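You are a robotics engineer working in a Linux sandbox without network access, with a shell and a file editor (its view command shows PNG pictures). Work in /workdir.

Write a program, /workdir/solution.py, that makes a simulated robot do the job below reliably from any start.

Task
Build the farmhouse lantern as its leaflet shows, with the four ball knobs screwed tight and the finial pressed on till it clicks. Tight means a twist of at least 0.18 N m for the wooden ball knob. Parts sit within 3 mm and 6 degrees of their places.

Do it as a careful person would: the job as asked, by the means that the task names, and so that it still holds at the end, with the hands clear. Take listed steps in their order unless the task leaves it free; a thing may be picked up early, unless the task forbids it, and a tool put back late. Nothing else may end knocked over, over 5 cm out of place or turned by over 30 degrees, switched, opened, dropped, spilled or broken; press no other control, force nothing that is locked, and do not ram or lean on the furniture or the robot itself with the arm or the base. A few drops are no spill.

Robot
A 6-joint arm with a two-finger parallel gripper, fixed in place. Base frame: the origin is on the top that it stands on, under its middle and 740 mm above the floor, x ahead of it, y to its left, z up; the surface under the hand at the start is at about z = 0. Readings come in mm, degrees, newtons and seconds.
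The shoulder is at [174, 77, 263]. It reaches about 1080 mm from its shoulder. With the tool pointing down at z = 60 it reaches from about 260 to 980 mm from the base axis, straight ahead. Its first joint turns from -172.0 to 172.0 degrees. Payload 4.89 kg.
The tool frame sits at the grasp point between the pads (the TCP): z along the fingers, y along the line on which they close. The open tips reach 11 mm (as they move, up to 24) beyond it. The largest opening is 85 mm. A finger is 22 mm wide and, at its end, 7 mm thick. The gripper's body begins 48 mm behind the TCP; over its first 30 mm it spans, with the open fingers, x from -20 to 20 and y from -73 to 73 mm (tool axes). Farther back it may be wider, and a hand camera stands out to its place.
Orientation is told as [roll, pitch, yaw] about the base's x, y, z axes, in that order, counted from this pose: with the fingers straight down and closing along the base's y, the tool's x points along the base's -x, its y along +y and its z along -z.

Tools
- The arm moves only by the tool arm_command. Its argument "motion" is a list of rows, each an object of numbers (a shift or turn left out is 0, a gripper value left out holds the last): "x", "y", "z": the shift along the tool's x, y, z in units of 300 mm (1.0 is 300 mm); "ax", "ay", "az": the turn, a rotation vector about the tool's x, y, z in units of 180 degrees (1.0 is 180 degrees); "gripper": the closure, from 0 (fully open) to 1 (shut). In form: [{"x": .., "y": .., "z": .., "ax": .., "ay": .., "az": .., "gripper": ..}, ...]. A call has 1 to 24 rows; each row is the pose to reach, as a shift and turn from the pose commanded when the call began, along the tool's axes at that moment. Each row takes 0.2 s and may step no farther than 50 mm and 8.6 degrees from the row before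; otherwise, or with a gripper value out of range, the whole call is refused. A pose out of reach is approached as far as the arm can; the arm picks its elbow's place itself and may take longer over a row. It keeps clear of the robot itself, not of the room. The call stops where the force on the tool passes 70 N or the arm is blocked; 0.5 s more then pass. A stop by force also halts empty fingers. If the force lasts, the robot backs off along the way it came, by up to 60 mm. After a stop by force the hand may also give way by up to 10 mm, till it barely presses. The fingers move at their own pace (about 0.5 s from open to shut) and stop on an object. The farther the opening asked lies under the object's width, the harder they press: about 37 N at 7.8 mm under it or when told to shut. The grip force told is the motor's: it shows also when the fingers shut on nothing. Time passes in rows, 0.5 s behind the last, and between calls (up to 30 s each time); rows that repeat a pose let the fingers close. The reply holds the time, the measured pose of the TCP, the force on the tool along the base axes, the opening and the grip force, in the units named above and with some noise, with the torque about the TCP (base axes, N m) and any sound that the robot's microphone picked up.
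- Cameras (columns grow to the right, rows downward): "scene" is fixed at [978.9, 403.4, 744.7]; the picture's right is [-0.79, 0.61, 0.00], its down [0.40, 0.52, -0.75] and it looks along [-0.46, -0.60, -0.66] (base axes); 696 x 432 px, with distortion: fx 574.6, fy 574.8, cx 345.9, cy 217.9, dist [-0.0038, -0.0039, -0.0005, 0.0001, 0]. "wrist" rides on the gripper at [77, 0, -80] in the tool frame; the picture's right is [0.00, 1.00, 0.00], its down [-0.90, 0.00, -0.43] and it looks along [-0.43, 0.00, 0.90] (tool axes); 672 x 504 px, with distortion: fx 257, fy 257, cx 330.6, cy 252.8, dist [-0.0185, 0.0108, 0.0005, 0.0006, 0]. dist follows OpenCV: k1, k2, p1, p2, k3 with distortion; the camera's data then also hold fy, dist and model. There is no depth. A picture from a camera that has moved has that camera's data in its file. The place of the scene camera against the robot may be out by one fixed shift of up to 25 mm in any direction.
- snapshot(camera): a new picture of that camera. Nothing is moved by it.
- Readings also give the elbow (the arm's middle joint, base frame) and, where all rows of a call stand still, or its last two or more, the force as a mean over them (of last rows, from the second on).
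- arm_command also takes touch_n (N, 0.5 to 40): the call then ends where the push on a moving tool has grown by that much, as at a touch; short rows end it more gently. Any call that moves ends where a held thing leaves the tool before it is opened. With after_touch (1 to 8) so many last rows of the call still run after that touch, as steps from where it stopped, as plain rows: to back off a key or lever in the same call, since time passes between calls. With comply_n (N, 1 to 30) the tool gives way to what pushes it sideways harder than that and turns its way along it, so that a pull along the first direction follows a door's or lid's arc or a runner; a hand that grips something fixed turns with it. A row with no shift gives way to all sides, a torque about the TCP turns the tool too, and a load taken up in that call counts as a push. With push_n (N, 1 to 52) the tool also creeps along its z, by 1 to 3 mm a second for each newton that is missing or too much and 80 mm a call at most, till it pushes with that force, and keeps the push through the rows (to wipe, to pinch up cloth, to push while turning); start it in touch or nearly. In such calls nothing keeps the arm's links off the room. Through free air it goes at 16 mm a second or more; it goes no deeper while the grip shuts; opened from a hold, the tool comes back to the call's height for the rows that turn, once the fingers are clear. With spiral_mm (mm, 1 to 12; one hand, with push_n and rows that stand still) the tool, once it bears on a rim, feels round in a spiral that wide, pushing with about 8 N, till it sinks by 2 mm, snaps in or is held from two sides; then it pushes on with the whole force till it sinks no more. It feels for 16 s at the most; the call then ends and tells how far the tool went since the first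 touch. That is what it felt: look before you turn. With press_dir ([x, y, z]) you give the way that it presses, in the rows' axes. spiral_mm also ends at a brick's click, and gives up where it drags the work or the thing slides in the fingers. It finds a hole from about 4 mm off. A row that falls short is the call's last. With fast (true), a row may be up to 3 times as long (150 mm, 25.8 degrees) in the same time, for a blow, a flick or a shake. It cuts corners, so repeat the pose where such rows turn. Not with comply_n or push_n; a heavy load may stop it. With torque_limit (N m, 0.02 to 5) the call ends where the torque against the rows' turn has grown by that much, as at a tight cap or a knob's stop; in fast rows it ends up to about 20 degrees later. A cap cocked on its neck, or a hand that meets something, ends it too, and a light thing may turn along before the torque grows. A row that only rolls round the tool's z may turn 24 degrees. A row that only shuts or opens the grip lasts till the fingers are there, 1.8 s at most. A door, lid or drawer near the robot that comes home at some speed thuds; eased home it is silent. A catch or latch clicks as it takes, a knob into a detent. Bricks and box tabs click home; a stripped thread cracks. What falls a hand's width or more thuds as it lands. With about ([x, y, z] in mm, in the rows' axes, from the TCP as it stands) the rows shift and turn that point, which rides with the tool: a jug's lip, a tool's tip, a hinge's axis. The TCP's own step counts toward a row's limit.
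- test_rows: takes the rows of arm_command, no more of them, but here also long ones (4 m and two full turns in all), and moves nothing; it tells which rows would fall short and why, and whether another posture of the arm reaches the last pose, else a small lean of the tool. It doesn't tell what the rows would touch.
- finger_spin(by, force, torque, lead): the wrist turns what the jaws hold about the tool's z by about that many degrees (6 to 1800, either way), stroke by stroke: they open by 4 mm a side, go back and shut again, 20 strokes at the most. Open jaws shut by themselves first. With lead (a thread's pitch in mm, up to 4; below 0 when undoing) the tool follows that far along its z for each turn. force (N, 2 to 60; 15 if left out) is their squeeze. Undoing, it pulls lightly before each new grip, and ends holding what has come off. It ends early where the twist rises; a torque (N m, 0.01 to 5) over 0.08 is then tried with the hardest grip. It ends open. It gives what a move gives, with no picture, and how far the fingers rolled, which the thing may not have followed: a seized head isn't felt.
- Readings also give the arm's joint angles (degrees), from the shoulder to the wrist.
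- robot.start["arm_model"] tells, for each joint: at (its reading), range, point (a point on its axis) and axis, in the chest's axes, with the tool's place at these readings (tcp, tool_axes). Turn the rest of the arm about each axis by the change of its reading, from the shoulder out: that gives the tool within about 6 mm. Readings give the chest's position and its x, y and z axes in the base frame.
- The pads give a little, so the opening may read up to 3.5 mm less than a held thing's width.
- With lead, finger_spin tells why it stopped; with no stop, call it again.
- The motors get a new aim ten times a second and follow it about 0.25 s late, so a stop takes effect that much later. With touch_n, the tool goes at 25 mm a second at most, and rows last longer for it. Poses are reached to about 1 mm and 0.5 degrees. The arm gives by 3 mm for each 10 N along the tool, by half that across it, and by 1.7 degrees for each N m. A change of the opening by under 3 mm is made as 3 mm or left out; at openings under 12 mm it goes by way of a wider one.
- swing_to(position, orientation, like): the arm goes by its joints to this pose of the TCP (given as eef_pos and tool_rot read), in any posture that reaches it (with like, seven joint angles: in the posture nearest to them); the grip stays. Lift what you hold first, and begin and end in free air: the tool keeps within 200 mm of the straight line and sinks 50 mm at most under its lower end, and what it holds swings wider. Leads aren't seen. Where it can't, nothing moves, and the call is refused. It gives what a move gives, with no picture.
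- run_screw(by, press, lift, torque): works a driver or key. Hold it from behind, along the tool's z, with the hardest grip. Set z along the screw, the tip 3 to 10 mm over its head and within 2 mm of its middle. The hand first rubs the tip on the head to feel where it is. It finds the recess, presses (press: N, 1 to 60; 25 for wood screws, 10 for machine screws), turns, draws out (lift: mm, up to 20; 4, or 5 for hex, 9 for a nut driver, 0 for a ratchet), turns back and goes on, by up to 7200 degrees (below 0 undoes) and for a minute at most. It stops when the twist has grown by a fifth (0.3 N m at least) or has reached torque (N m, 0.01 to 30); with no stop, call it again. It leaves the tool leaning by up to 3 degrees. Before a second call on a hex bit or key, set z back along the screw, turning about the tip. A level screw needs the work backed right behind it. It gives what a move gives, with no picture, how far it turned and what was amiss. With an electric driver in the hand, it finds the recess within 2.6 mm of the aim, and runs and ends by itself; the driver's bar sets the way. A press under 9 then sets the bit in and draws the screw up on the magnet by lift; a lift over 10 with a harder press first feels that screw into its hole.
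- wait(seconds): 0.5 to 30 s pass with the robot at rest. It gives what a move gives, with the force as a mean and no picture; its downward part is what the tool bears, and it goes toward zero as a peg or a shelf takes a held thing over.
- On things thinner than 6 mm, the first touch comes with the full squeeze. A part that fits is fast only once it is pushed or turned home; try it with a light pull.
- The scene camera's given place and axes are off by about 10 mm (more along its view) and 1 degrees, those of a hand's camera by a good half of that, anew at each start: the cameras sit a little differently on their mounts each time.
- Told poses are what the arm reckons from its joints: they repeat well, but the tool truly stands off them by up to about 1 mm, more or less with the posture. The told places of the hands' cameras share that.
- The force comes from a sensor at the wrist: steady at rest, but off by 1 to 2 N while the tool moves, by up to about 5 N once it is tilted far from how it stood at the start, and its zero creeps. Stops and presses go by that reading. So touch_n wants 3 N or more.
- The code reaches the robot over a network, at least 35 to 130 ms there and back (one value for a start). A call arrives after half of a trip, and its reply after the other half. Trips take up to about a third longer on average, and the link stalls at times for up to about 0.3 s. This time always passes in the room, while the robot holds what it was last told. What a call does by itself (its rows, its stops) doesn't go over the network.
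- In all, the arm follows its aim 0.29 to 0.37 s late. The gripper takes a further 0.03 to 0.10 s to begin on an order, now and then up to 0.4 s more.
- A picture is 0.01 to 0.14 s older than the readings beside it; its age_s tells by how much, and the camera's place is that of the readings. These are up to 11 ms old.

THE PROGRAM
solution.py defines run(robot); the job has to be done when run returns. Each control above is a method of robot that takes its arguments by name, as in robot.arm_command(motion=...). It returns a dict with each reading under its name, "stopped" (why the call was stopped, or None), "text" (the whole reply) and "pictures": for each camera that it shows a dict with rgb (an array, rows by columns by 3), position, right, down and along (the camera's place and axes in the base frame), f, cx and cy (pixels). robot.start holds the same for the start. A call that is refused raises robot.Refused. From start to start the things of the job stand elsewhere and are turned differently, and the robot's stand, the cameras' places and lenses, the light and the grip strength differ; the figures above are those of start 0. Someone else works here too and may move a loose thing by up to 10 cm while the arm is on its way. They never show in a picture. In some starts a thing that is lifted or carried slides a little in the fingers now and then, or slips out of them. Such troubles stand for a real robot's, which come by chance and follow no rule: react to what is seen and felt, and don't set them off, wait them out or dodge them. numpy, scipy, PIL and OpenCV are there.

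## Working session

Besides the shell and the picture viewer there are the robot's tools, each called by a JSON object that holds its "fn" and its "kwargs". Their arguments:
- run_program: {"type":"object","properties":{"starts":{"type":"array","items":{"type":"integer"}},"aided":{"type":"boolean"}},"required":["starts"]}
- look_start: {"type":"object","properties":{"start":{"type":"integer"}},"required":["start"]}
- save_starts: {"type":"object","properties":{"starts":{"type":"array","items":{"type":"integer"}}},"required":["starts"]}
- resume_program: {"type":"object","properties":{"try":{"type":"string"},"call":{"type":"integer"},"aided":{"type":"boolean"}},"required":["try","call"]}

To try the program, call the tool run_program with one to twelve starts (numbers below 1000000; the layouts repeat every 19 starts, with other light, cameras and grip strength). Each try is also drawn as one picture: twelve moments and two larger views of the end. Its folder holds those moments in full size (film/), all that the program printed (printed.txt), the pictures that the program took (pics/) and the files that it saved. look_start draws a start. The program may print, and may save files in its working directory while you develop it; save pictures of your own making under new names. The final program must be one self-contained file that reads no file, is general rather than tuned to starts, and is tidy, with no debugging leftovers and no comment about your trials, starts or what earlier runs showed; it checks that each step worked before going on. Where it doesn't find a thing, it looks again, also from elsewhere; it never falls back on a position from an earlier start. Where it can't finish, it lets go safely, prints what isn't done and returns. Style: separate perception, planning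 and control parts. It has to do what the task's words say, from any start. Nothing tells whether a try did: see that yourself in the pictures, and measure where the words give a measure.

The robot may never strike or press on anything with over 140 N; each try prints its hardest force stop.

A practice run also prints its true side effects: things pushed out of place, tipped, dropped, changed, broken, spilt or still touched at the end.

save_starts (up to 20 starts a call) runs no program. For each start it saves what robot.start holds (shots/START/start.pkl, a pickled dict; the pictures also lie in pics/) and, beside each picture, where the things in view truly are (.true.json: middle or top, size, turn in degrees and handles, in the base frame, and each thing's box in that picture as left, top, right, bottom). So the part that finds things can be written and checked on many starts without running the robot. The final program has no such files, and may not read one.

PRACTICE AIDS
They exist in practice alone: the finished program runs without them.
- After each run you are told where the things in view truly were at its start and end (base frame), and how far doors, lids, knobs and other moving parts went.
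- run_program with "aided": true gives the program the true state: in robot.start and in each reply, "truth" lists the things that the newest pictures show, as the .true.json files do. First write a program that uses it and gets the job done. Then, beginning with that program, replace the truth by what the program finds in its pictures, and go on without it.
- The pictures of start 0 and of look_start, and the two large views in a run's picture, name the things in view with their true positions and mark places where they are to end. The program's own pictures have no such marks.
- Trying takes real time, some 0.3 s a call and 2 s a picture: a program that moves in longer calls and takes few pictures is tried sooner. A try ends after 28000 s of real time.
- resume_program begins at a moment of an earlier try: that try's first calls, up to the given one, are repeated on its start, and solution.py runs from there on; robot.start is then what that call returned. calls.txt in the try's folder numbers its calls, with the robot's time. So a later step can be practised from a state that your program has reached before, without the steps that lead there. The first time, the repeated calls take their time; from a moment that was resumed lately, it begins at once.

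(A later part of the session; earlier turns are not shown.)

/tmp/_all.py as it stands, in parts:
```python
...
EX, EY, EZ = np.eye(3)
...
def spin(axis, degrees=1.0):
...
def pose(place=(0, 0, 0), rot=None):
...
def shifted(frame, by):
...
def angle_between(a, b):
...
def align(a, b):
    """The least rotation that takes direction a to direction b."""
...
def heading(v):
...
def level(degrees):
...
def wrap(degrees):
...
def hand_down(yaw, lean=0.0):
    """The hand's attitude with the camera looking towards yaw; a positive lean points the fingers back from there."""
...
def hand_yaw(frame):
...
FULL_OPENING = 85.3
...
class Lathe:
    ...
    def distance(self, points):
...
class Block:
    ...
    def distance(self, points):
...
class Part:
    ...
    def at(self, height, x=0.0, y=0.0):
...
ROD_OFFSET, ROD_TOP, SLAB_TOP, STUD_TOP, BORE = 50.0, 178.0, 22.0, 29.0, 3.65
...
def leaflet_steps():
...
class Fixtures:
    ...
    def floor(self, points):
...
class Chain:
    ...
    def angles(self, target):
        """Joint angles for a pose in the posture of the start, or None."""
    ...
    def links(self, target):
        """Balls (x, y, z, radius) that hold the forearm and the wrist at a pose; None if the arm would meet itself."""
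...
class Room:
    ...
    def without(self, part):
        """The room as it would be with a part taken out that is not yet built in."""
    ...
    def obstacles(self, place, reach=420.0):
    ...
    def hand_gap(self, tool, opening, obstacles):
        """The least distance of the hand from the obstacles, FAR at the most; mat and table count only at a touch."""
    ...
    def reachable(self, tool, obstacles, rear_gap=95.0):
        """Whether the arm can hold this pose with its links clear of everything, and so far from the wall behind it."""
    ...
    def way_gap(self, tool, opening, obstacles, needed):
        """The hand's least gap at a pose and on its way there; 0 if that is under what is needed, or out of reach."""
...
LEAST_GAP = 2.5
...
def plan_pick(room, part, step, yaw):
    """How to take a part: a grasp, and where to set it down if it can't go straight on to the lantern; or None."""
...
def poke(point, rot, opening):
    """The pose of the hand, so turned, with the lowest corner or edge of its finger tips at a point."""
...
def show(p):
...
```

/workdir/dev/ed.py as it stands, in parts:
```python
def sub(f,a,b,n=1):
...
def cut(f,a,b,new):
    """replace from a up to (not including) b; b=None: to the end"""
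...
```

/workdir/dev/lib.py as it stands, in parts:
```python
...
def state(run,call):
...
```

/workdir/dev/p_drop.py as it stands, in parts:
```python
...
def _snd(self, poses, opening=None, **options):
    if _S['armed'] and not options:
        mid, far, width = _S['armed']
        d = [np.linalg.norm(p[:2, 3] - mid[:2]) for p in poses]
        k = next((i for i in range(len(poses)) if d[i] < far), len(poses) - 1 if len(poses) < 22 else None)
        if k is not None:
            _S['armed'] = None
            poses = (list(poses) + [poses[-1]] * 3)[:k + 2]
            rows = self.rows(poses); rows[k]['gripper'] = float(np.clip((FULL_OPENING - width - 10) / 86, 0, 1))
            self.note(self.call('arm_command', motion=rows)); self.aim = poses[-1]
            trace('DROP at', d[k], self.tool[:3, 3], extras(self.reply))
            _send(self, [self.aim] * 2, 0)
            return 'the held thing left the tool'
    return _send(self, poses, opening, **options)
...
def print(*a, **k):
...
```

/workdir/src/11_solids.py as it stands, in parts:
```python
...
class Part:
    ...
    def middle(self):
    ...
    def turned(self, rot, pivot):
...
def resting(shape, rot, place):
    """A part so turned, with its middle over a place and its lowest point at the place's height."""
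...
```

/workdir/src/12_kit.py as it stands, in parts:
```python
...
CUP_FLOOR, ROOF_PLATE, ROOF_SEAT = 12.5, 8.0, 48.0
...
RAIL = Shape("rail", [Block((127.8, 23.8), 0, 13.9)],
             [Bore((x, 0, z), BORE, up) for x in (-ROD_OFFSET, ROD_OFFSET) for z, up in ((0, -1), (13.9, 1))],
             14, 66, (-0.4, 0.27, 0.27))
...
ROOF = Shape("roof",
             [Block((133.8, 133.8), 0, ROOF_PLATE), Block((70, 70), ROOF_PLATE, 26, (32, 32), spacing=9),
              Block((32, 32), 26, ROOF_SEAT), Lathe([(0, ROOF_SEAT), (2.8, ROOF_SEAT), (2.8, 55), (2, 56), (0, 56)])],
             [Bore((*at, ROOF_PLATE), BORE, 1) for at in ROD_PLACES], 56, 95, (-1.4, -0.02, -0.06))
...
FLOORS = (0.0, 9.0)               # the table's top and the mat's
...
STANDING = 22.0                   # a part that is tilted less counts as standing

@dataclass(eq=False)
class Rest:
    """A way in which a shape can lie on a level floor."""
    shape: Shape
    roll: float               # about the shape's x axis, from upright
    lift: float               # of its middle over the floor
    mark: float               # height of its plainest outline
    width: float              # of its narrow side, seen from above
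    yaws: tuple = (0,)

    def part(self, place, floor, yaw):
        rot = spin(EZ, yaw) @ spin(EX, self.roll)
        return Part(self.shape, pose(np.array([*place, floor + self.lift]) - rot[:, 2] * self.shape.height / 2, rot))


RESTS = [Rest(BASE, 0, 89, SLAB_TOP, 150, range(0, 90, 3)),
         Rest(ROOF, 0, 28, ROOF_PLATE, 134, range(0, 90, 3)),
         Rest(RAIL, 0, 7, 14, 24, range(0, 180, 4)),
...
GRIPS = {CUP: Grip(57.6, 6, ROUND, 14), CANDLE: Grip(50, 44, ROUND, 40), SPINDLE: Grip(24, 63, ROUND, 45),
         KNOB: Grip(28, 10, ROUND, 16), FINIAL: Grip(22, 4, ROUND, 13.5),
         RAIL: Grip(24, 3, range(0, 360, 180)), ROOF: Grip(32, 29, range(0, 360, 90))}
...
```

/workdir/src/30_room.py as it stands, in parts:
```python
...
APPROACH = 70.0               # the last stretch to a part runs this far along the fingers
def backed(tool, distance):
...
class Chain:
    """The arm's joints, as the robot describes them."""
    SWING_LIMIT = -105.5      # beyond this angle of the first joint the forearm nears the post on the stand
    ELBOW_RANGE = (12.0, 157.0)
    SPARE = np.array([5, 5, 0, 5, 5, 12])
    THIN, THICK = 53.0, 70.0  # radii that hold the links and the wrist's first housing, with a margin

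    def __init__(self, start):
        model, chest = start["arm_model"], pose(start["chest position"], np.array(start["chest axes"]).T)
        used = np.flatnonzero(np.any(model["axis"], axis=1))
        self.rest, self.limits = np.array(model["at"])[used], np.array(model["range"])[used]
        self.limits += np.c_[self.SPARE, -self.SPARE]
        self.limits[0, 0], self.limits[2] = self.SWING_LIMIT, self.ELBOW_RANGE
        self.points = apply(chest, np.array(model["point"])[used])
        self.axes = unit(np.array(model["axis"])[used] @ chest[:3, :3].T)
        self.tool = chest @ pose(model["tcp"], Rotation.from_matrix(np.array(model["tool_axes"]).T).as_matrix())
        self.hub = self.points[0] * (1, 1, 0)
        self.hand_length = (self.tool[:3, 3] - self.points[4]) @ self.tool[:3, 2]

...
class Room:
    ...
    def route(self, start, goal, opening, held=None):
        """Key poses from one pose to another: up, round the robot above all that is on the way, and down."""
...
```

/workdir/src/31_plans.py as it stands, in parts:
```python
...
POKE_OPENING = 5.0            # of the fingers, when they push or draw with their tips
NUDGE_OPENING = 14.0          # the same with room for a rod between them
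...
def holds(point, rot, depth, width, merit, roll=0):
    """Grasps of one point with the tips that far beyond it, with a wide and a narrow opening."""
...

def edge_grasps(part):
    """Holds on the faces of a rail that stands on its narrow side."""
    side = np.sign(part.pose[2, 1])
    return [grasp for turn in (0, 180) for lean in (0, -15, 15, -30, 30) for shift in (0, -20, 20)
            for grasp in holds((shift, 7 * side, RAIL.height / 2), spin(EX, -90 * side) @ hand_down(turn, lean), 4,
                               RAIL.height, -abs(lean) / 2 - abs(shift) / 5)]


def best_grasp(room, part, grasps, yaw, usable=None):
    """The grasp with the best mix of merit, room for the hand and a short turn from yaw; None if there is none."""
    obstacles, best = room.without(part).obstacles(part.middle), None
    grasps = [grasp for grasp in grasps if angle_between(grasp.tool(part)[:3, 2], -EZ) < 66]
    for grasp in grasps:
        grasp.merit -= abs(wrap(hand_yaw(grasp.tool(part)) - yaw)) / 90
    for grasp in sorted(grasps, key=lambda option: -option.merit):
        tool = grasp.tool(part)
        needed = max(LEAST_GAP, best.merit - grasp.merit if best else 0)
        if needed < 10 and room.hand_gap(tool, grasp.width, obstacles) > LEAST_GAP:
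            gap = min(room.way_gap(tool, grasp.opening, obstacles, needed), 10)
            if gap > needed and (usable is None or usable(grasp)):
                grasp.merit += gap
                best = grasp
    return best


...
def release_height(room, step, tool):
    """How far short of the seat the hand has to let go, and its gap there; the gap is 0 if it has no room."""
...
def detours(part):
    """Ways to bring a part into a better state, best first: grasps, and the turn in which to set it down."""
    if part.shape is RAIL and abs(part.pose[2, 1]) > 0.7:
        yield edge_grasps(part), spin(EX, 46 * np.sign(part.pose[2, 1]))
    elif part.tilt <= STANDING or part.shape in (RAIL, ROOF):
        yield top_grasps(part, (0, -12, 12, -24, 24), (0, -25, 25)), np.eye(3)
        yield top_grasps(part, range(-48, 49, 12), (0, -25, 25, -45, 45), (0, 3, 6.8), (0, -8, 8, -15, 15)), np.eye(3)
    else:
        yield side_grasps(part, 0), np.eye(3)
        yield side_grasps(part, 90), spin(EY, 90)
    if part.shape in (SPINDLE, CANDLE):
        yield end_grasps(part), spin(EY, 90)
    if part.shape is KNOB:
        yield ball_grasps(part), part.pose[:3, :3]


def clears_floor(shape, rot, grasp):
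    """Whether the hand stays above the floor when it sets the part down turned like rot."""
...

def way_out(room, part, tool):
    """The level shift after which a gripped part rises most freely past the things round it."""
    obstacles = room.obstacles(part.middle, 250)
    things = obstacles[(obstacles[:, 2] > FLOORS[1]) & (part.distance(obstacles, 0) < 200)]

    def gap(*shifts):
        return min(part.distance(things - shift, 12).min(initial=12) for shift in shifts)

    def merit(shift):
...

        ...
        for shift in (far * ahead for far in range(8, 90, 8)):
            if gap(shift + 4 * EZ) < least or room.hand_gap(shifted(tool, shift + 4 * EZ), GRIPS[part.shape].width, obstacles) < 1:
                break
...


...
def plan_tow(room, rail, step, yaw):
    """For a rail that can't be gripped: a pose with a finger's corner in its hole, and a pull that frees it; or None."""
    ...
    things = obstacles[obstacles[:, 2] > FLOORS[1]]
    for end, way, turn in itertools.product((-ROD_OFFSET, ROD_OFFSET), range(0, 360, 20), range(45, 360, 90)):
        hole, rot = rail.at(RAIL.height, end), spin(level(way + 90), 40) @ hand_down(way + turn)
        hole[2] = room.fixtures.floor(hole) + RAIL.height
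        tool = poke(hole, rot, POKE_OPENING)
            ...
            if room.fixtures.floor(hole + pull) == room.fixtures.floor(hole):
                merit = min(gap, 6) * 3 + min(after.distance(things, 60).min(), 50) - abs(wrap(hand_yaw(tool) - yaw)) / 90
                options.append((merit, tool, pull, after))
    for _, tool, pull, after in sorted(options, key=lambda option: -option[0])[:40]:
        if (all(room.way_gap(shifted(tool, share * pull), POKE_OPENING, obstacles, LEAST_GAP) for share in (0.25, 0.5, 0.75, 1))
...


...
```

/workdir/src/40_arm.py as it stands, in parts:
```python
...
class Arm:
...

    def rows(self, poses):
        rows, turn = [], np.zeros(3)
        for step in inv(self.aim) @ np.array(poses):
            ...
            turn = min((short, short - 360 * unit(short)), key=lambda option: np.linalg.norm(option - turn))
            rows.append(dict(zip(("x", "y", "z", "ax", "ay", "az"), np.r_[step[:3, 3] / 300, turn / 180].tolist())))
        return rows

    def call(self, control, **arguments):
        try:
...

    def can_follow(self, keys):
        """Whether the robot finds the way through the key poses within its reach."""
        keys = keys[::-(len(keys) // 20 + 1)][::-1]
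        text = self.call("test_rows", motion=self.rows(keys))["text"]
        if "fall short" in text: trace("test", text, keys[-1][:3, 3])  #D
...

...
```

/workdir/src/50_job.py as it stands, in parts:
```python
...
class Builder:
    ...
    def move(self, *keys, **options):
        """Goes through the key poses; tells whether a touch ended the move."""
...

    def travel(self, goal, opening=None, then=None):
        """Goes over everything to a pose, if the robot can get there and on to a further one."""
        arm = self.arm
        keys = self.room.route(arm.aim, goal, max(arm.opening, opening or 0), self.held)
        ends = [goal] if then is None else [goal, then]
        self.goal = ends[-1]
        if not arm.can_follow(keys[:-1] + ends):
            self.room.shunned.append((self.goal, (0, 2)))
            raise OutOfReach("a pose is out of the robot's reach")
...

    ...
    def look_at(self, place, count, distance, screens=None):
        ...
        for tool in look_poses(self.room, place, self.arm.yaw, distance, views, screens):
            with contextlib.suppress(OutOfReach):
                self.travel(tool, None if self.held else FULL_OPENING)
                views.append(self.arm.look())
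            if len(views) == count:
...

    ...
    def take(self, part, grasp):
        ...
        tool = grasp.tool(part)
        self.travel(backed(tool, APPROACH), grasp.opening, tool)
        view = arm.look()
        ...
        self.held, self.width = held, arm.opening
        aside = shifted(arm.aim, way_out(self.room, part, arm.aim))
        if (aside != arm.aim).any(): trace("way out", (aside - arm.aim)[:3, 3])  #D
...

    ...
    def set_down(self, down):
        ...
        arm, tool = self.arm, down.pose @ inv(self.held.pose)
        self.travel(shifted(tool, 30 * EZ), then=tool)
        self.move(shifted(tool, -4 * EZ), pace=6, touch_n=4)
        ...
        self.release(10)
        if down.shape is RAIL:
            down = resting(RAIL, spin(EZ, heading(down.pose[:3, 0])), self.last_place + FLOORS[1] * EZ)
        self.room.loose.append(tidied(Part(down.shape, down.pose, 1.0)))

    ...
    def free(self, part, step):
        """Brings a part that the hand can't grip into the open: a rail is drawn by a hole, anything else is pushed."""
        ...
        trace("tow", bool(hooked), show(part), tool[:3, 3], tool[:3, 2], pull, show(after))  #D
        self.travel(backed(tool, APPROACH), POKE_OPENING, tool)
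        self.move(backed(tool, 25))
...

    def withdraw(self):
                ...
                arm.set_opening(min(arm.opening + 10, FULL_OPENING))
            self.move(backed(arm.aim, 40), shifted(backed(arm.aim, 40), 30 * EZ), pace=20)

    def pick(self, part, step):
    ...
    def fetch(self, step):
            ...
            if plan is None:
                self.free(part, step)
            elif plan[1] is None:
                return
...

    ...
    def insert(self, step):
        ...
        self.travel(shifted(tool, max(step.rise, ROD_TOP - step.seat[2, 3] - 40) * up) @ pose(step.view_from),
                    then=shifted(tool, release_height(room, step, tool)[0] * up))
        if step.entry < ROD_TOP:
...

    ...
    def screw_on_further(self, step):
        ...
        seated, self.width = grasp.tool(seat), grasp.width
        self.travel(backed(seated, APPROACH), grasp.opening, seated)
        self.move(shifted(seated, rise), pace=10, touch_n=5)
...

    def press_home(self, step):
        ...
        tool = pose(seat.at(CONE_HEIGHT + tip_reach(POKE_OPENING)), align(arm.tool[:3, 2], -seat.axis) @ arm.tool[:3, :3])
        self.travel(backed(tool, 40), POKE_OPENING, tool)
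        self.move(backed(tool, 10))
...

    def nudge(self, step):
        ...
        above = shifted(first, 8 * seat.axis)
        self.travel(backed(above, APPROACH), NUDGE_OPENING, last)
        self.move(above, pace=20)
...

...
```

```bash
cd /workdir; cat dev/ed.py
cat > /tmp/e1.py <<'E'
exec(open('/workdir/dev/ed.py').read())
sub('30_room.py',"""    ELBOW_RANGE = (12.0, 157.0)
""","""    ELBOW_RANGE = (12.0, 157.0)
    FOLD_LIMIT = 222.0        # beyond this angle of the fourth joint the hand nears the forearm
""")
sub('30_room.py',"self.limits[0, 0], self.limits[2] = self.SWING_LIMIT, self.ELBOW_RANGE","self.limits[0, 0], self.limits[2], self.limits[3, 1] = self.SWING_LIMIT, self.ELBOW_RANGE, self.FOLD_LIMIT")
sub('40_arm.py','''    def rows(self, poses):
        rows, turn''','''    def rows(self, poses, opening):
        rows, turn''')
sub('40_arm.py','''turn / 180].tolist())))
        return rows''','''turn / 180].tolist())))
        if opening is not None:
            rows[0]["gripper"] = float(np.clip((FULL_OPENING - opening) / 86, 0, 1)) if opening else 1.0
        return rows''')
sub('40_arm.py','def can_follow(self, keys):','def can_follow(self, keys, opening=None):')
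sub('40_arm.py','motion=self.rows(keys))','motion=self.rows(keys, opening))')
sub('40_arm.py','''        rows = self.rows(poses)
        if opening is not None:
            rows[0]["gripper"] = float(np.clip((FULL_OPENING - opening) / 86, 0, 1)) if opening else 1.0
''','''        rows = self.rows(poses, opening)
''')
sub('50_job.py','''    def travel(self, goal, opening=None, then=None):
        """Goes over everything to a pose, if the robot can get there and on to a further one."""
        arm = self.arm
        keys = self.room.route(arm.aim, goal, max(arm.opening, opening or 0), self.held)
        ends = [goal] if then is None else [goal, then]
        self.goal = ends[-1]
        if not arm.can_follow(keys[:-1] + ends):
''','''    def travel(self, goal, opening=None, then=()):
        """Goes over everything to a pose, if the robot can get there and on through further ones."""
        arm = self.arm
        keys = self.room.route(arm.aim, goal, max(arm.opening, opening or 0), self.held)
        self.goal = then[0] if then else goal
        if not arm.can_follow(keys, then, opening):
''')
sub('40_arm.py','''    def can_follow(self, keys, opening=None):
        """Whether the robot finds the way through the key poses within its reach."""
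        keys = keys[::-(len(keys) // 20 + 1)][::-1]
''','''    def can_follow(self, way, then=(), opening=None):
        """Whether the robot finds a way, and some poses after it, within its reach."""
        keys = [*way[::-(len(way) // 20 + 1)][::-1], *then]
''')
sub('50_job.py','self.travel(backed(tool, APPROACH), grasp.opening, tool)','self.travel(backed(tool, APPROACH), grasp.opening, [tool, shifted(tool, 25 * EZ)])')
sub('50_job.py','self.travel(shifted(tool, 30 * EZ), then=tool)','self.travel(shifted(tool, 30 * EZ), then=[tool, backed(tool, APPROACH)])')
sub('50_job.py','then=shifted(tool, release_height(room, step, tool)[0] * up))','then=[shifted(tool, release_height(room, step, tool)[0] * up)])')
sub('50_job.py','self.travel(backed(seated, APPROACH), grasp.opening, seated)','self.travel(backed(seated, APPROACH), grasp.opening, [seated])')
sub('50_job.py','self.travel(backed(tool, 40), POKE_OPENING, tool)','self.travel(backed(tool, 40), POKE_OPENING, [tool])')
sub('50_job.py','self.travel(backed(above, APPROACH), NUDGE_OPENING, last)','self.travel(backed(above, APPROACH), NUDGE_OPENING, [last])')
sub('50_job.py','self.travel(backed(tool, APPROACH), POKE_OPENING, tool)','self.travel(backed(tool, APPROACH), POKE_OPENING, [tool, shifted(tool, pull)])')
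sub('50_job.py','''            self.move(backed(arm.aim, 40), shifted(backed(arm.aim, 40), 30 * EZ), pace=20)
''','''            ways = [[backed(arm.aim, back), shifted(backed(arm.aim, back), (70 - back) * EZ)] for back in (40, 20, 0)]
            self.move(*next(filter(arm.can_follow, ways), ways[0]), pace=20)
''')
# roof edges
sub('31_plans.py','''def edge_grasps(part):
    """Holds on the faces of a rail that stands on its narrow side."""
    side = np.sign(part.pose[2, 1])
    return [grasp for turn in (0, 180) for lean in (0, -15, 15, -30, 30) for shift in (0, -20, 20)
            for grasp in holds((shift, 7 * side, RAIL.height / 2), spin(EX, -90 * side) @ hand_down(turn, lean), 4,
                               RAIL.height, -abs(lean) / 2 - abs(shift) / 5)]
''','''def edge_grasps(part, way):
    """Holds on the faces of a rail or of the roof's plate, over the edge that lies that way from its middle."""
    edge, side = EDGES[part.shape], spin(EZ, way - 90)
    return [grasp for turn in (0, 180) for lean in (0, -15, 15, -30, 30) for shift in edge.shifts
            for grasp in holds(side @ (shift, edge.out, edge.width / 2), side @ spin(EX, -90) @ hand_down(turn, lean),
                               edge.depth, edge.width, -abs(lean) / 2 - abs(shift) / 5)]
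''')
sub('31_plans.py','''    if part.shape is RAIL and abs(part.pose[2, 1]) > 0.7:
        yield edge_grasps(part), spin(EX, 46 * np.sign(part.pose[2, 1]))
    elif part.tilt <= STANDING or part.shape in (RAIL, ROOF):
''','''    if part.shape in EDGES and part.tilt > 44:
        for way in EDGES[part.shape].ways:
            if part.pose[2, :3] @ level(way) > 0.3:
                yield edge_grasps(part, way), spin(EX, EDGES[part.shape].slope) @ spin(EZ, 90 - way)
    if part.tilt <= STANDING or part.shape in EDGES:
''')
sub('12_kit.py','''@dataclass
class Step:''','''@dataclass
class Edge:
    """How a flat part is taken by its faces when it does not lie flat."""
    ways: tuple               # in which its edges lie from its middle
    out: float                # how far from its middle it is gripped
    shifts: tuple             # along the edge
    depth: float              # of the finger tips beyond that point
    width: float
    slope: float              # at which it is let go, to sink flat


EDGES = {RAIL: Edge((90, 270), 7, (0, -20, 20), 4, RAIL.height, 46),
         ROOF: Edge((0, 90, 180, 270), 57, (0, -20, 20, -45, 45), 10, ROOF_PLATE, 28)}


@dataclass
class Step:''')
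sub('50_job.py','''        if down.shape is RAIL:
            down = resting(RAIL, spin(EZ, heading(down.pose[:3, 0])), self.last_place + FLOORS[1] * EZ)
''','''        if down.shape in EDGES:
            down = down.turned(align(down.axis, EZ), min(down.surface, key=lambda point: point[2]))
''')
sub('31_plans.py','def way_out(room, part, tool):','def way_out(room, part, tool, opening):')
sub('31_plans.py','shifted(tool, shift + 4 * EZ), GRIPS[part.shape].width, obstacles)','shifted(tool, shift + 4 * EZ), opening, obstacles)')
sub('50_job.py','way_out(self.room, part, arm.aim))','way_out(self.room, part, arm.aim, grasp.width))')
E
python /tmp/e1.py; sed -i 's/rows = self.rows(poses); rows/rows = self.rows(poses, None); rows/' dev/p_drop.py; sed -n '/^class Part/,/^def /p' src/11_solids.py; grep -n "def align" -A6 src/*.py; ls runs/035_start{0,5,8} | grep -E "ck|:" | tr '\n' ' '
```

```text
def sub(f,a,b,n=1):
    f='/workdir/src/'+f if '/' not in f else f
    s=open(f).read(); assert a in s,(f,a); open(f,'w').write(s.replace(a,b) if n==0 else s.replace(a,b,n))
def cut(f,a,b,new):
    """replace from a up to (not including) b; b=None: to the end"""
    f='/workdir/src/'+f if '/' not in f else f
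    s=open(f).read(); i=s.index(a); j=len(s) if b is None else s.index(b,i+1); open(f,'w').write(s[:i]+new+s[j:])
class Part:
    """A shape at a pose; the shape's origin is the middle of its foot."""
    shape: Shape
    pose: np.ndarray
    score: float = 0.0

    @property
    def axis(self):
        return self.pose[:3, 2]

    @property
    def middle(self):
        return self.at(self.shape.height / 2)

    @property
    def tilt(self):
        return angle_between(self.axis, EZ)

    @property
    def surface(self):
        return apply(self.pose, self.shape.surface)

    def at(self, height, x=0.0, y=0.0):
        return apply(self.pose, (x, y, height))

    def edges(self, eye):
        points, tangents = self.shape.edges(apply(inv(self.pose), eye))
        return apply(self.pose, points), tangents @ self.pose[:3, :3].T

    def moved(self, frame):
        return Part(self.shape, frame @ self.pose, self.score)

    def turned(self, rot, pivot):
        return self.moved(about(pivot, rot))

    def distance(self, points, exact=40.0):
        """Distance from the part's surface; beyond the exact range it may be told too small."""
        local = apply(inv(self.pose), points)
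        out = np.maximum(np.hypot(local[..., 0], local[..., 1]) - self.shape.radius,
                         np.maximum(-local[..., 2], local[..., 2] - self.shape.height))
        near = out < exact
        if near.any():
            out[near] = self.shape.distance(local[near])
        return out


def resting(shape, rot, place):
src/00_head.py:88:def align(a, b):
src/00_head.py-89-    """The least rotation that takes direction a to direction b."""
src/00_head.py-90-    axis = np.cross(a, b)
src/00_head.py-91-    if np.linalg.norm(axis) < 1e-9:
src/00_head.py-92-        axis = np.cross(a, EX if abs(unit(a)[0]) < 0.9 else EY)
src/00_head.py-93-    return spin(unit(axis), angle_between(a, b))
src/00_head.py-94-
runs/035_start0: ck.pkl ck029.pkl ck054.pkl ck1021.pkl ck107.pkl ck1155.pkl ck1289.pkl ck140.pkl ck1423.pkl ck1557.pkl ck166.pkl ck1691.pkl ck1825.pkl ck192.pkl ck217.pkl ck241.pkl ck266.pkl ck310.pkl ck334.pkl ck384.pkl ck428.pkl ck498.pkl ck541.pkl ck565.pkl ck589.pkl ck613.pkl ck677.pkl ck703.pkl ck753.pkl ck887.pkl runs/035_start5: ck.pkl ck029.pkl ck055.pkl ck105.pkl ck168.pkl ck192.pkl ck216.pkl ck262.pkl ck288.pkl ck325.pkl ck350.pkl ck391.pkl ck422.pkl ck446.pkl ck470.pkl ck494.pkl ck518.pkl ck572.pkl ck597.pkl ck622.pkl ck666.pkl ck735.pkl ck758.pkl ck781.pkl ck804.pkl ck827.pkl ck850.pkl ck873.pkl ck896.pkl ck919.pkl runs/035_start8: ck.pkl ck029.pkl ck053.pkl ck1080.pkl ck1214.pkl ck124.pkl ck1348.pkl ck1482.pkl ck1616.pkl ck1750.pkl ck187.pkl ck1884.pkl ck2018.pkl ck240.pkl ck267.pkl ck291.pkl ck344.pkl ck368.pkl ck412.pkl ck439.pkl ck463.pkl ck504.pkl ck528.pkl ck569.pkl ck631.pkl ck675.pkl ck702.pkl ck749.pkl ck797.pkl ck821.pkl ck865.pkl ck946.pkl 
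```

```bash
cd /workdir; export OMP_NUM_THREADS=1 OPENBLAS_NUM_THREADS=1; cat > dev/t63.py <<'E'
exec(open('/workdir/dev/lib.py').read())
steps=leaflet_steps()
for run,ck in (('035_start0',887),('035_start8',946),('035_start5',666),('035_start5',758)):
    b=state(run,ck); room=b.room
    for p in room.loose:
        if p.shape is ROOF:
            t=time.time(); plan=plan_pick(room,p,steps[14],0)
            print(run,show(p),'base',room.base.middle, plan and (plan[0].merit,angle_between(plan[0].tool(p)[:3,2],-EZ),show(plan[1]),angle_between((plan[1].pose@plan[0].hand)[:3,2],-EZ)),round(time.time()-t,1))
b=state('035_start11',872); room=b.room
rail=[p for p in room.loose if p.shape is RAIL][0]; print(show(rail))
r=room.without(rail); obs=r.obstacles(rail.middle)
for dx in (-1,0,1):
  for lean in (40,46,52,58):
    L=[]
    for end, way, turn in itertools.product((-ROD_OFFSET, ROD_OFFSET), range(0, 360, 10), range(45, 360, 90)):
        hole, rot = rail.at(RAIL.height, end)+dx*EX, spin(level(way + 90), lean) @ hand_down(way + turn)
        hole[2] = room.fixtures.floor(hole) + RAIL.height
        tool = poke(hole, rot, POKE_OPENING)
        gap = r.way_gap(tool, POKE_OPENING, obs, LEAST_GAP)
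        if gap: L.append((int(end),way,turn,round(gap,1)))
    print(dx,lean,len(L),L[:9])
E
python dev/t63.py
```

```text
035_start0 roof [ 354.2 -264.7   34.6] tilt 141.9 hd 41.1 sc 0.74 base [478.42 -75.86  93.35] (np.float64(-1.0170885643361078), 53.359653349139094, 'roof [ 354.5 -307.5   65.1] tilt 28.0 hd -30.0 sc 0.00', 63.03316292211548) 0.4
035_start8 roof [ 487.9 -299.9   34.2] tilt 141.9 hd 105.3 sc 0.74 base [ 433.57 -116.1    94.73] None 0.5
035_start5 roof [ -12.7 -360.6   35.3] tilt 5.5 hd 23.1 sc 0.74 base [ 428.86 -254.79   97.71] (-1.754539014288758, 42.97383070203483, 'roof [ 227.  -371.5   37. ] tilt 0.0 hd -30.0 sc 0.00', 48.0) 1.9
035_start5 roof [ 404.5 -331.8   67.5] tilt 106.1 hd 61.8 sc 0.59 base [ 429.45 -255.16   97.52] None 0.6
rail [ 173.5 -119.1   14.1] tilt 7.2 hd 88.9 sc 0.84
-1 40 9 [(-50, 320, 135, np.float64(2.6)), (-50, 320, 315, np.float64(2.6)), (50, 300, 45, np.float64(4.0)), (50, 310, 45, np.float64(6.9)), (50, 320, 45, np.float64(4.9)), (50, 320, 135, np.float64(4.4)), (50, 320, 225, np.float64(4.9)), (50, 320, 315, np.float64(4.4)), (50, 330, 315, np.float64(3.0))]
-1 46 7 [(50, 10, 315, np.float64(2.8)), (50, 20, 45, np.float64(3.7)), (50, 20, 225, np.float64(3.7)), (50, 300, 45, np.float64(5.9)), (50, 340, 315, np.float64(3.7)), (50, 350, 45, np.float64(2.8)), (50, 350, 225, np.float64(2.8))]
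-1 52 25 [(-50, 20, 45, np.float64(2.9)), (-50, 20, 225, np.float64(2.9)), (-50, 20, 315, np.float64(2.7)), (-50, 30, 45, np.float64(4.1)), (-50, 30, 225, np.float64(4.1)), (50, 0, 45, np.float64(3.5)), (50, 0, 135, np.float64(3.5)), (50, 0, 225, np.float64(3.5)), (50, 0, 315, np.float64(3.5))]
-1 58 27 [(-50, 20, 225, np.float64(4.5)), (-50, 20, 315, np.float64(3.3)), (-50, 30, 45, np.float64(5.7)), (-50, 30, 225, np.float64(5.7)), (-50, 30, 315, np.float64(3.9)), (50, 0, 45, np.float64(5.6)), (50, 0, 135, np.float64(5.6)), (50, 0, 225, np.float64(5.6)), (50, 0, 315, np.float64(5.6))]
0 40 18 [(-50, 310, 135, np.float64(2.9)), (-50, 310, 315, np.float64(2.9)), (-50, 320, 135, np.float64(3.6)), (-50, 320, 315, np.float64(3.6)), (50, 300, 45, np.float64(4.8)), (50, 310, 45, np.float64(7.1)), (50, 320, 45, np.float64(5.4)), (50, 320, 135, np.float64(5.3)), (50, 320, 225, np.float64(5.4))]
0 46 17 [(50, 0, 45, np.float64(2.8)), (50, 0, 225, np.float64(2.8)), (50, 0, 315, np.float64(2.8)), (50, 10, 45, np.float64(2.5)), (50, 10, 225, np.float64(2.5)), (50, 10, 315, np.float64(3.4)), (50, 20, 45, np.float64(4.6)), (50, 20, 225, np.float64(4.6)), (50, 20, 315, np.float64(2.6))]
0 52 29 [(-50, 20, 45, np.float64(3.9)), (-50, 20, 225, np.float64(3.9)), (-50, 20, 315, np.float64(3.4)), (-50, 30, 45, np.float64(5.0)), (-50, 30, 225, np.float64(5.0)), (-50, 30, 315, np.float64(3.0)), (-50, 300, 45, np.float64(2.8)), (-50, 300, 135, np.float64(2.6)), (-50, 300, 315, np.float64(2.6))]
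0 58 32 [(-50, 20, 225, np.float64(5.3)), (-50, 20, 315, np.float64(3.9)), (-50, 30, 45, np.float64(6.6)), (-50, 30, 225, np.float64(6.6)), (-50, 30, 315, np.float64(4.6)), (-50, 300, 45, np.float64(3.1)), (-50, 300, 135, np.float64(2.6)), (-50, 300, 315, np.float64(2.6)), (50, 0, 45, np.float64(6.4))]
1 40 20 [(-50, 310, 45, np.float64(3.2)), (-50, 310, 135, np.float64(3.9)), (-50, 310, 315, np.float64(3.9)), (-50, 320, 135, np.float64(4.1)), (-50, 320, 315, np.float64(4.1)), (50, 300, 45, np.float64(5.1)), (50, 310, 45, np.float64(6.3)), (50, 320, 45, np.float64(5.6)), (50, 320, 135, np.float64(6.1))]
1 46 22 [(-50, 20, 45, np.float64(2.6)), (-50, 20, 225, np.float64(2.6)), (-50, 300, 45, np.float64(3.1)), (-50, 300, 135, np.float64(3.1)), (-50, 300, 315, np.float64(3.1)), (50, 0, 45, np.float64(3.5)), (50, 0, 225, np.float64(3.5)), (50, 0, 315, np.float64(3.5)), (50, 10, 45, np.float64(2.9))]
1 52 28 [(-50, 20, 45, np.float64(4.8)), (-50, 20, 225, np.float64(4.8)), (-50, 20, 315, np.float64(4.1)), (-50, 30, 45, np.float64(5.9)), (-50, 30, 225, np.float64(5.9)), (-50, 30, 315, np.float64(3.7)), (-50, 300, 45, np.float64(3.6)), (-50, 300, 135, np.float64(3.3)), (-50, 300, 315, np.float64(3.3))]
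1 58 31 [(-50, 20, 225, np.float64(6.1)), (-50, 20, 315, np.float64(4.5)), (-50, 30, 45, np.float64(6.5)), (-50, 30, 225, np.float64(7.5)), (-50, 30, 315, np.float64(5.3)), (-50, 300, 45, np.float64(3.4)), (50, 0, 45, np.float64(7.3)), (50, 0, 135, np.float64(7.3)), (50, 0, 225, np.float64(7.3))]
```

```bash
cd /workdir; export OMP_NUM_THREADS=1 OPENBLAS_NUM_THREADS=1; cat > /tmp/e2.py <<'E'
exec(open('/workdir/dev/ed.py').read())
sub('31_plans.py','''    for end, way, turn in itertools.product((-ROD_OFFSET, ROD_OFFSET), range(0, 360, 20), range(45, 360, 90)):
        hole, rot = rail.at(RAIL.height, end), spin(level(way + 90), 40) @ hand_down(way + turn)
''','''    for end, way, lean, turn in itertools.product((-ROD_OFFSET, ROD_OFFSET), range(0, 360, 10), (40, 52), range(45, 360, 90)):
        hole, rot = rail.at(RAIL.height, end), spin(level(way + 90), lean) @ hand_down(way + turn)
''')
sub('31_plans.py','''                merit = min(gap, 6) * 3 + min(after.distance(things, 60).min(), 50) - abs(wrap(hand_yaw(tool) - yaw)) / 90
                options.append((merit, tool, pull, after))
    for _, tool, pull, after in sorted(options, key=lambda option: -option[0])[:40]:''','''                merit = min(gap, 6) * 3 + min(after.distance(things, 60).min(), 50) - lean / 4
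                options.append((merit - abs(wrap(hand_yaw(tool) - yaw)) / 90, tool, pull, after))
    for _, tool, pull, after in sorted(options, key=lambda option: -option[0])[:150]:''')
sub('50_job.py','''                self.free(part, step)
''','''                with contextlib.suppress(OutOfReach):
                    self.free(part, step)
''')
E
python /tmp/e2.py; cat > dev/t63.py <<'E'
exec(open('/workdir/dev/lib.py').read())
steps=leaflet_steps()
for run,ck in (('035_start8',946),('035_start5',758)):
    b=state(run,ck); room=b.room
    for p in room.loose:
        if p.shape is ROOF:
            r=room.without(p); obs=r.obstacles(p.middle)
            print(run,show(p),p.pose[2,:3])
            for grasps,rot in detours(p):
                G=[g for g in grasps if clears_floor(ROOF,rot,g) and angle_between(g.tool(p)[:3,2],-EZ)<66]
                print(len(grasps),len(G))
                for g in G[::6][:10]:
                    T=g.tool(p); print('  ',T[:3,3],T[:3,2],round(r.hand_gap(T,g.width,obs),1),round(r.way_gap(T,g.opening,obs,2.5),1),room.chain.angles(T),room.chain.links(T) is not None,r.reachable(T,obs))
b=state('035_start11',872); room=b.room
rail=[p for p in room.loose if p.shape is RAIL][0]; print(show(rail))
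for k in range(6):
    t=time.time(); plan=plan_tow(room,rail,steps[13],0)
    if not plan: break
    print(plan[0][:3,3],plan[0][:3,2],hand_yaw(plan[0]).round(),plan[1],show(plan[2]),round(time.time()-t,1)); room.shunned.append((plan[0],(0,2)))
E
python dev/t63.py
```

```text
035_start8 roof [ 487.9 -299.9   34.2] tilt 141.9 hd 105.3 sc 0.74 [-0.   -0.62 -0.79]
100 100
   [ 477.03 -259.56   97.52] [ 0.2  -0.76 -0.62] -28.1 0.0 [-32.56  43.68 138.68 225.66 121.99 119.26] True False
   [ 520.46 -247.79   97.46] [ 0.2  -0.76 -0.62] -36.6 0.0 [-27.63  43.22 132.86 216.93 125.29 123.66] True False
   [ 500.18 -253.7    97.18] [-0.05 -0.8  -0.6 ] -30.0 0.0 [-24.56  40.86 129.12 195.62 138.62 135.84] True False
   [ 437.45 -270.7    97.26] [-0.05 -0.8  -0.6 ] -30.6 0.0 [-30.83  41.41 137.47 210.46 135.63 127.75] True False
   [ 454.08 -266.2    97.24] [ 0.45 -0.67 -0.6 ] -33.1 0.0 [-46.29  49.67 146.8  249.46  97.84 107.27] True False
   [ 484.68 -259.13   96.27] [-0.31 -0.79 -0.53] -24.8 0.0 [-23.23  38.86 123.59 165.77 147.66 154.6 ] True False
   [ 528.11 -247.36   96.21] [-0.31 -0.79 -0.53] -8.0 0.0 [-20.18  39.99 116.75 155.23 147.7  160.31] True False
   [ 489.51 -257.82   96.27] [ 0.66 -0.53 -0.54] -33.9 0.0 [-52.34  54.23 145.41 256.53  78.43 103.9 ] True False
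   [ 426.77 -274.82   96.35] [ 0.66 -0.53 -0.54] -17.8 0.0 [-67.26  60.04 152.56 266.78  66.1   95.05] False False
   [ 457.72 -264.79   97.55] [ 0.2  -0.76 -0.62] -28.4 0.0 [-35.1   44.18 141.17 229.76 120.23 -62.88] True False
80 0
216 0
035_start5 roof [ 404.5 -331.8   67.5] tilt 106.1 hd 61.8 sc 0.59 [ 0.   -0.96 -0.28]
100 100
   [ 402.93 -334.48  143.32] [-0.13 -0.24 -0.96] -9.4 0.0 [-53.03  14.66 127.72 149.35 104.51 154.31] True True
   [ 442.6  -355.72  143.38] [-0.13 -0.24 -0.96] -7.8 0.0 [-50.82  19.26 120.56 146.21 104.76 156.57] True True
   [ 423.92 -345.88  142.86] [-0.35 -0.11 -0.93] -7.7 0.0 [-49.35  21.72 112.93 125.84 110.01 162.56] True True
   [ 366.61 -315.2   142.77] [-0.35 -0.11 -0.93] -8.8 0.0 [-52.19  14.87 123.48 130.57 110.41 159.56] True True
   [ 381.81 -323.34  142.79] [ 0.1  -0.36 -0.93] -8.9 0.0 [-59.11  11.39 141.4  174.02  95.49 145.95] True True
   [ 409.28 -338.51  141.4 ] [-0.55  0.02 -0.83] -7.8 0.0 [-48.5   26.93 104.06 106.19 113.43 169.27] False False
   [ 448.95 -359.75  141.46] [-0.55  0.02 -0.83] -3.4 0.0 [-47.03  31.71  95.8  102.07 112.91 170.8 ] False False
   [ 413.69 -340.87  141.4 ] [ 0.33 -0.45 -0.83] -9.7 0.0 [-62.07  19.5  144.38 197.33  85.4  143.2 ] True True
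   [ 356.38 -310.2   141.32] [ 0.33 -0.45 -0.83] -5.7 0.0 [-69.64  14.91 154.52 202.14  81.25 136.82] True True
   [ 385.29 -325.04  143.29] [-0.13 -0.24 -0.96] -7.2 0.0 [-54.14  12.57 130.83 150.65 104.37 -26.83] True True
80 0
216 12
   [ 417.52 -307.42   72.56] [-0.4  -0.75 -0.53] -34.5 0.0 [-32.01  42.54 127.68 176.38 147.86 -97.16] True False
   [ 417.52 -307.42   72.56] [-0.4  -0.75 -0.53] -34.5 0.0 [-32.01  42.54 127.66 176.36 147.86  82.84] True False
rail [ 173.5 -119.1   14.1] tilt 7.2 hd 88.9 sc 0.84Traceback (most recent call last):
  File "/workdir/dev/t63.py", line 19, in <module>
    print(plan[0][:3,3],plan[0][:3,2],hand_yaw(plan[0]).round(),plan[1],show(plan[2]),round(time.time()-t,1)); room.shunned.append((plan[0],(0,2)))
                                      ^^^^^^^^^^^^^^^^^^^^^^^
AttributeError: 'float' object has no attribute 'round'
```

```bash
cd /workdir; export OMP_NUM_THREADS=1 OPENBLAS_NUM_THREADS=1; grep -A14 "plan roof" runs/030_start100/log.txt | cut -c1-170 | sed -n '6,14p'; cat > /tmp/e3.py <<'E'
exec(open('/workdir/dev/ed.py').read())
cut('12_kit.py','''@dataclass
class Edge:''','''@dataclass
class Step:''','')
cut('31_plans.py','def edge_grasps(part, way):','def best_grasp','''def edge_grasps(part):
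    """Holds on the faces of a rail that stands on its narrow side."""
    side = np.sign(part.pose[2, 1])
    return [grasp for turn in (0, 180) for lean in (0, -15, 15, -30, 30) for shift in (0, -20, 20)
            for grasp in holds((shift, 7 * side, RAIL.height / 2), spin(EX, -90 * side) @ hand_down(turn, lean), 4,
                               RAIL.height, -abs(lean) / 2 - abs(shift) / 5)]


def rim_grasps(way):
    """Holds on the faces of the roof's plate, with the hand coming in its plane from one way."""
    grasps = []
    for shift, turn in itertools.product((0, -20, 20, -40, 40, -55, 55), (0, 180)):
        line = shift * level(way + 90) + np.arange(95)[:, None] * level(way) + ROOF_PLATE / 2 * EZ
        rim = line[ROOF.solids[0].distance(line) < 0][-1]
        grasps += holds(rim - 10 * level(way), spin(EZ, way - 90) @ spin(EX, -90) @ hand_down(turn), 10, ROOF_PLATE,
                        -abs(shift) / 5)
    return grasps


''')
sub('31_plans.py','''    if part.shape in EDGES and part.tilt > 44:
        for way in EDGES[part.shape].ways:
            if part.pose[2, :3] @ level(way) > 0.3:
                yield edge_grasps(part, way), spin(EX, EDGES[part.shape].slope) @ spin(EZ, 90 - way)
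    if part.tilt <= STANDING or part.shape in EDGES:
''','''    if part.shape is RAIL and abs(part.pose[2, 1]) > 0.7:
        yield edge_grasps(part), spin(EX, 46 * np.sign(part.pose[2, 1]))
    if part.shape is ROOF and part.tilt > 45:
        for way in sorted(range(0, 360, 15), key=lambda way: -part.pose[2, :3] @ level(way))[:12]:
            yield rim_grasps(way), spin(EX, 26) @ spin(EZ, 90 - way)
    if part.tilt <= STANDING or part.shape in (RAIL, ROOF):
''')
sub('31_plans.py','-EZ) < 66]','-EZ) < 75]')
sub('50_job.py','if down.shape in EDGES:','if down.shape in (RAIL, ROOF):')
E
python /tmp/e3.py; sed -n '/^class Block/,/^class /p' src/11_solids.py | head -40; cat > dev/t63.py <<'E'
exec(open('/workdir/dev/lib.py').read())
steps=leaflet_steps()
for run,ck in (('035_start0',887),('035_start8',946),('035_start5',758)):
    b=state(run,ck); room=b.room
    for p in room.loose:
        if p.shape is ROOF:
            t=time.time(); plan=plan_pick(room,p,steps[14],0)
            print(run,show(p),'base',room.base.middle, plan and (plan[0].merit,plan[0].hand[:3,3],angle_between(plan[0].tool(p)[:3,2],-EZ),show(plan[1]),angle_between((plan[1].pose@plan[0].hand)[:3,2],-EZ)),round(time.time()-t,1))
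            if not plan:
              r=room.without(p); obs=r.obstacles(p.middle)
              for grasps,rot in list(detours(p))[:12]:
                print('  ',round(angle_between(grasps[0].tool(p)[:3,2],-EZ)),[round(r.hand_gap(g.tool(p),g.opening,obs)) for g in grasps[1::2]],[int(r.reachable(g.tool(p),obs)) for g in grasps[1::2]])
b=state('035_start11',872); room=b.room
rail=[p for p in room.loose if p.shape is RAIL][0]; print(show(rail))
for k in range(6):
    t=time.time(); plan=plan_tow(room,rail,steps[13],0)
    if not plan: break
    print(plan[0][:3,3],plan[0][:3,2],round(hand_yaw(plan[0])),plan[1],show(plan[2]),round(time.time()-t,1)); room.shunned.append((plan[0],(0,2)))
E
python dev/t63.py
```

```text
[408] rows 2 0 {} [  -2.1 -355.9   62.4] err [-0.34 -0.31  0.24  0.16 -0.07  0.02] F [2.1, -3.6, 2.3] op 32.0 None 
[409] gripped 0.74 32.0 [-0.03  0.33  0.12]
[410] rows 4 None {} [  -2.  -355.7   87. ] err [-0.24 -0.11 -0.16  0.13 -0.4  -0.05] F [1.3, -4.0, 0.0] op 32.0 None 
[412] rows 19 None {} [ 238.9 -377.2   92.3] err [-0.2   0.42 -0.15 -0.12  0.07  0.15] F [2.2, -4.8, 0.1] op 32.0 None 
[413] rows 7 None {'touch_n': 4} [ 238.5 -377.2   62.5] err [-0.6   0.42  4.05  0.1   0.17  0.2 ] F [1.7, -5.1, 1.5] op 32.0 stopped in row 7: the force on the tool chang
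[413] down [-0.6   0.42  0.05]
[414] rows 2 42.0 {} [ 238.5 -377.1   62.5] err [ 0.   0.1  0.  -0.  -0.  -0. ] F [1.6, -4.9, 1.4] op 42.4 None 
[415] rows 5 None {} [ 283.9 -402.6  109.6] err [ 0.12  0.53  0.44 -0.06  0.03  0.07] F [1.4, -4.9, 1.1] op 42.4 None 
[417] rows 10 85.3 {} [ 228.4 -371.9  190.3] err [-0.1  -0.4  -0.37  0.09 -0.05  0.13] F [-0.3, -0.7, -0.6] op 84.8 None 
class Block:
    """A box, or a box that narrows upwards."""

    def __init__(self, foot, low, high, top=None, spacing=4.0):
        signs = np.array([(1, 1), (-1, 1), (-1, -1), (1, -1)]) / 2
        self.corners = np.vstack([np.c_[signs * foot, [low] * 4], np.c_[signs * (top or foot), [high] * 4]])
        faces = [(3, 2, 1, 0), (4, 5, 6, 7)] + [(k, (k + 1) % 4, 4 + (k + 1) % 4, 4 + k) for k in range(4)]
        self.faces = corners = self.corners[np.array(faces)]
        self.normals = unit(np.cross(corners[:, 1] - corners[:, 0], corners[:, 2] - corners[:, 1]))
        self.offsets = (self.normals * corners[:, 0]).sum(1)
        points, tangents, sides = [], [], []
        for (i, first), (j, second) in itertools.combinations(enumerate(faces), 2):
            shared = sorted(set(first) & set(second))
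            if len(shared) == 2:
                a, b = self.corners[shared]
                count = max(int(np.linalg.norm(b - a) / spacing), 1)
                points += list(a + (b - a) * ((np.arange(count) + 0.5) / count)[:, None])
                tangents += [unit(b - a)] * count
                sides += [(i, j)] * count
        self.points, self.tangents, self.sides = np.array(points), np.array(tangents), np.array(sides)

    def distance(self, points):
        beyond = points @ self.normals.T - self.offsets
        return np.linalg.norm(np.maximum(beyond, 0), axis=-1) + np.minimum(beyond.max(-1), 0)

    def surface(self, spacing):
        def count(a, b):
            return int(np.linalg.norm(b - a) / spacing) + 2

        return np.vstack([np.linspace(*np.linspace((a, d), (b, c), count(a, b), axis=1), count(a, d)).reshape(-1, 3)
                          for a, b, c, d in self.faces])

    def edges(self, eye):
        shown = (self.normals @ eye > self.offsets)[self.sides].any(1)
        return self.points[shown], self.tangents[shown]


class Bore:
035_start0 roof [ 354.2 -264.7   34.6] tilt 141.9 hd 41.1 sc 0.74 base [478.42 -75.86  93.35] (9.043677418805386, array([71.13, 39.76,  4.  ]), 53.359653349139094, 'roof [ 354.5 -307.5   70.1] tilt 26.0 hd -46.6 sc 0.00', 64.0) 0.4
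035_start8 roof [ 487.9 -299.9   34.2] tilt 141.9 hd 105.3 sc 0.74 base [ 433.57 -116.1    94.73] (np.float64(2.449522422846227), array([ 70.  , -13.43,   4.  ]), 64.1681786377145, 'roof [ 476.5 -345.5   75.6] tilt 26.0 hd 48.1 sc 0.00', 64.00000000000001) 1.5
035_start5 roof [ 404.5 -331.8   67.5] tilt 106.1 hd 61.8 sc 0.59 base [ 429.45 -255.16   97.52] (3.18687944947588, array([69.13, -9.74,  4.  ]), 33.60201641030112, 'roof [ 652.  -271.5   74.2] tilt 26.0 hd 92.6 sc 0.00', 64.0) 0.6
rail [ 173.5 -119.1   14.1] tilt 7.2 hd 88.9 sc 0.84
[184.42 -64.22  40.79] [-0.68 -0.39 -0.62] 62 [86.6 50.   0. ] rail [232.2 -59.4   7. ] tilt 0.0 hd 54.6 sc 0.00 12.5
[184.42 -64.22  40.79] [-0.68 -0.39 -0.62] -118 [86.6 50.   0. ] rail [232.2 -59.4   7. ] tilt 0.0 hd 54.6 sc 0.00 12.1
[185.04 -65.99  40.79] [-0.74 -0.27 -0.62] 52 [93.97 34.2   0.  ] rail [236.1 -72.5   7. ] tilt 0.0 hd 49.5 sc 0.00 11.6
[183.36 -62.38  40.79] [-0.68 -0.39 -0.62] -2 [86.6 50.   0. ] rail [232.2 -59.4   7. ] tilt 0.0 hd 54.6 sc 0.00 11.4
[179.39 -70.23  42.44] [-0.56  0.32 -0.77] -67 [93.97 34.2   0.  ] rail [236.1 -72.5   7. ] tilt 0.0 hd 49.5 sc 0.00 11.5
[185.04 -65.99  40.79] [-0.74 -0.27 -0.62] -128 [93.97 34.2   0.  ] rail [236.1 -72.5   7. ] tilt 0.0 hd 49.5 sc 0.00 11.5
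```

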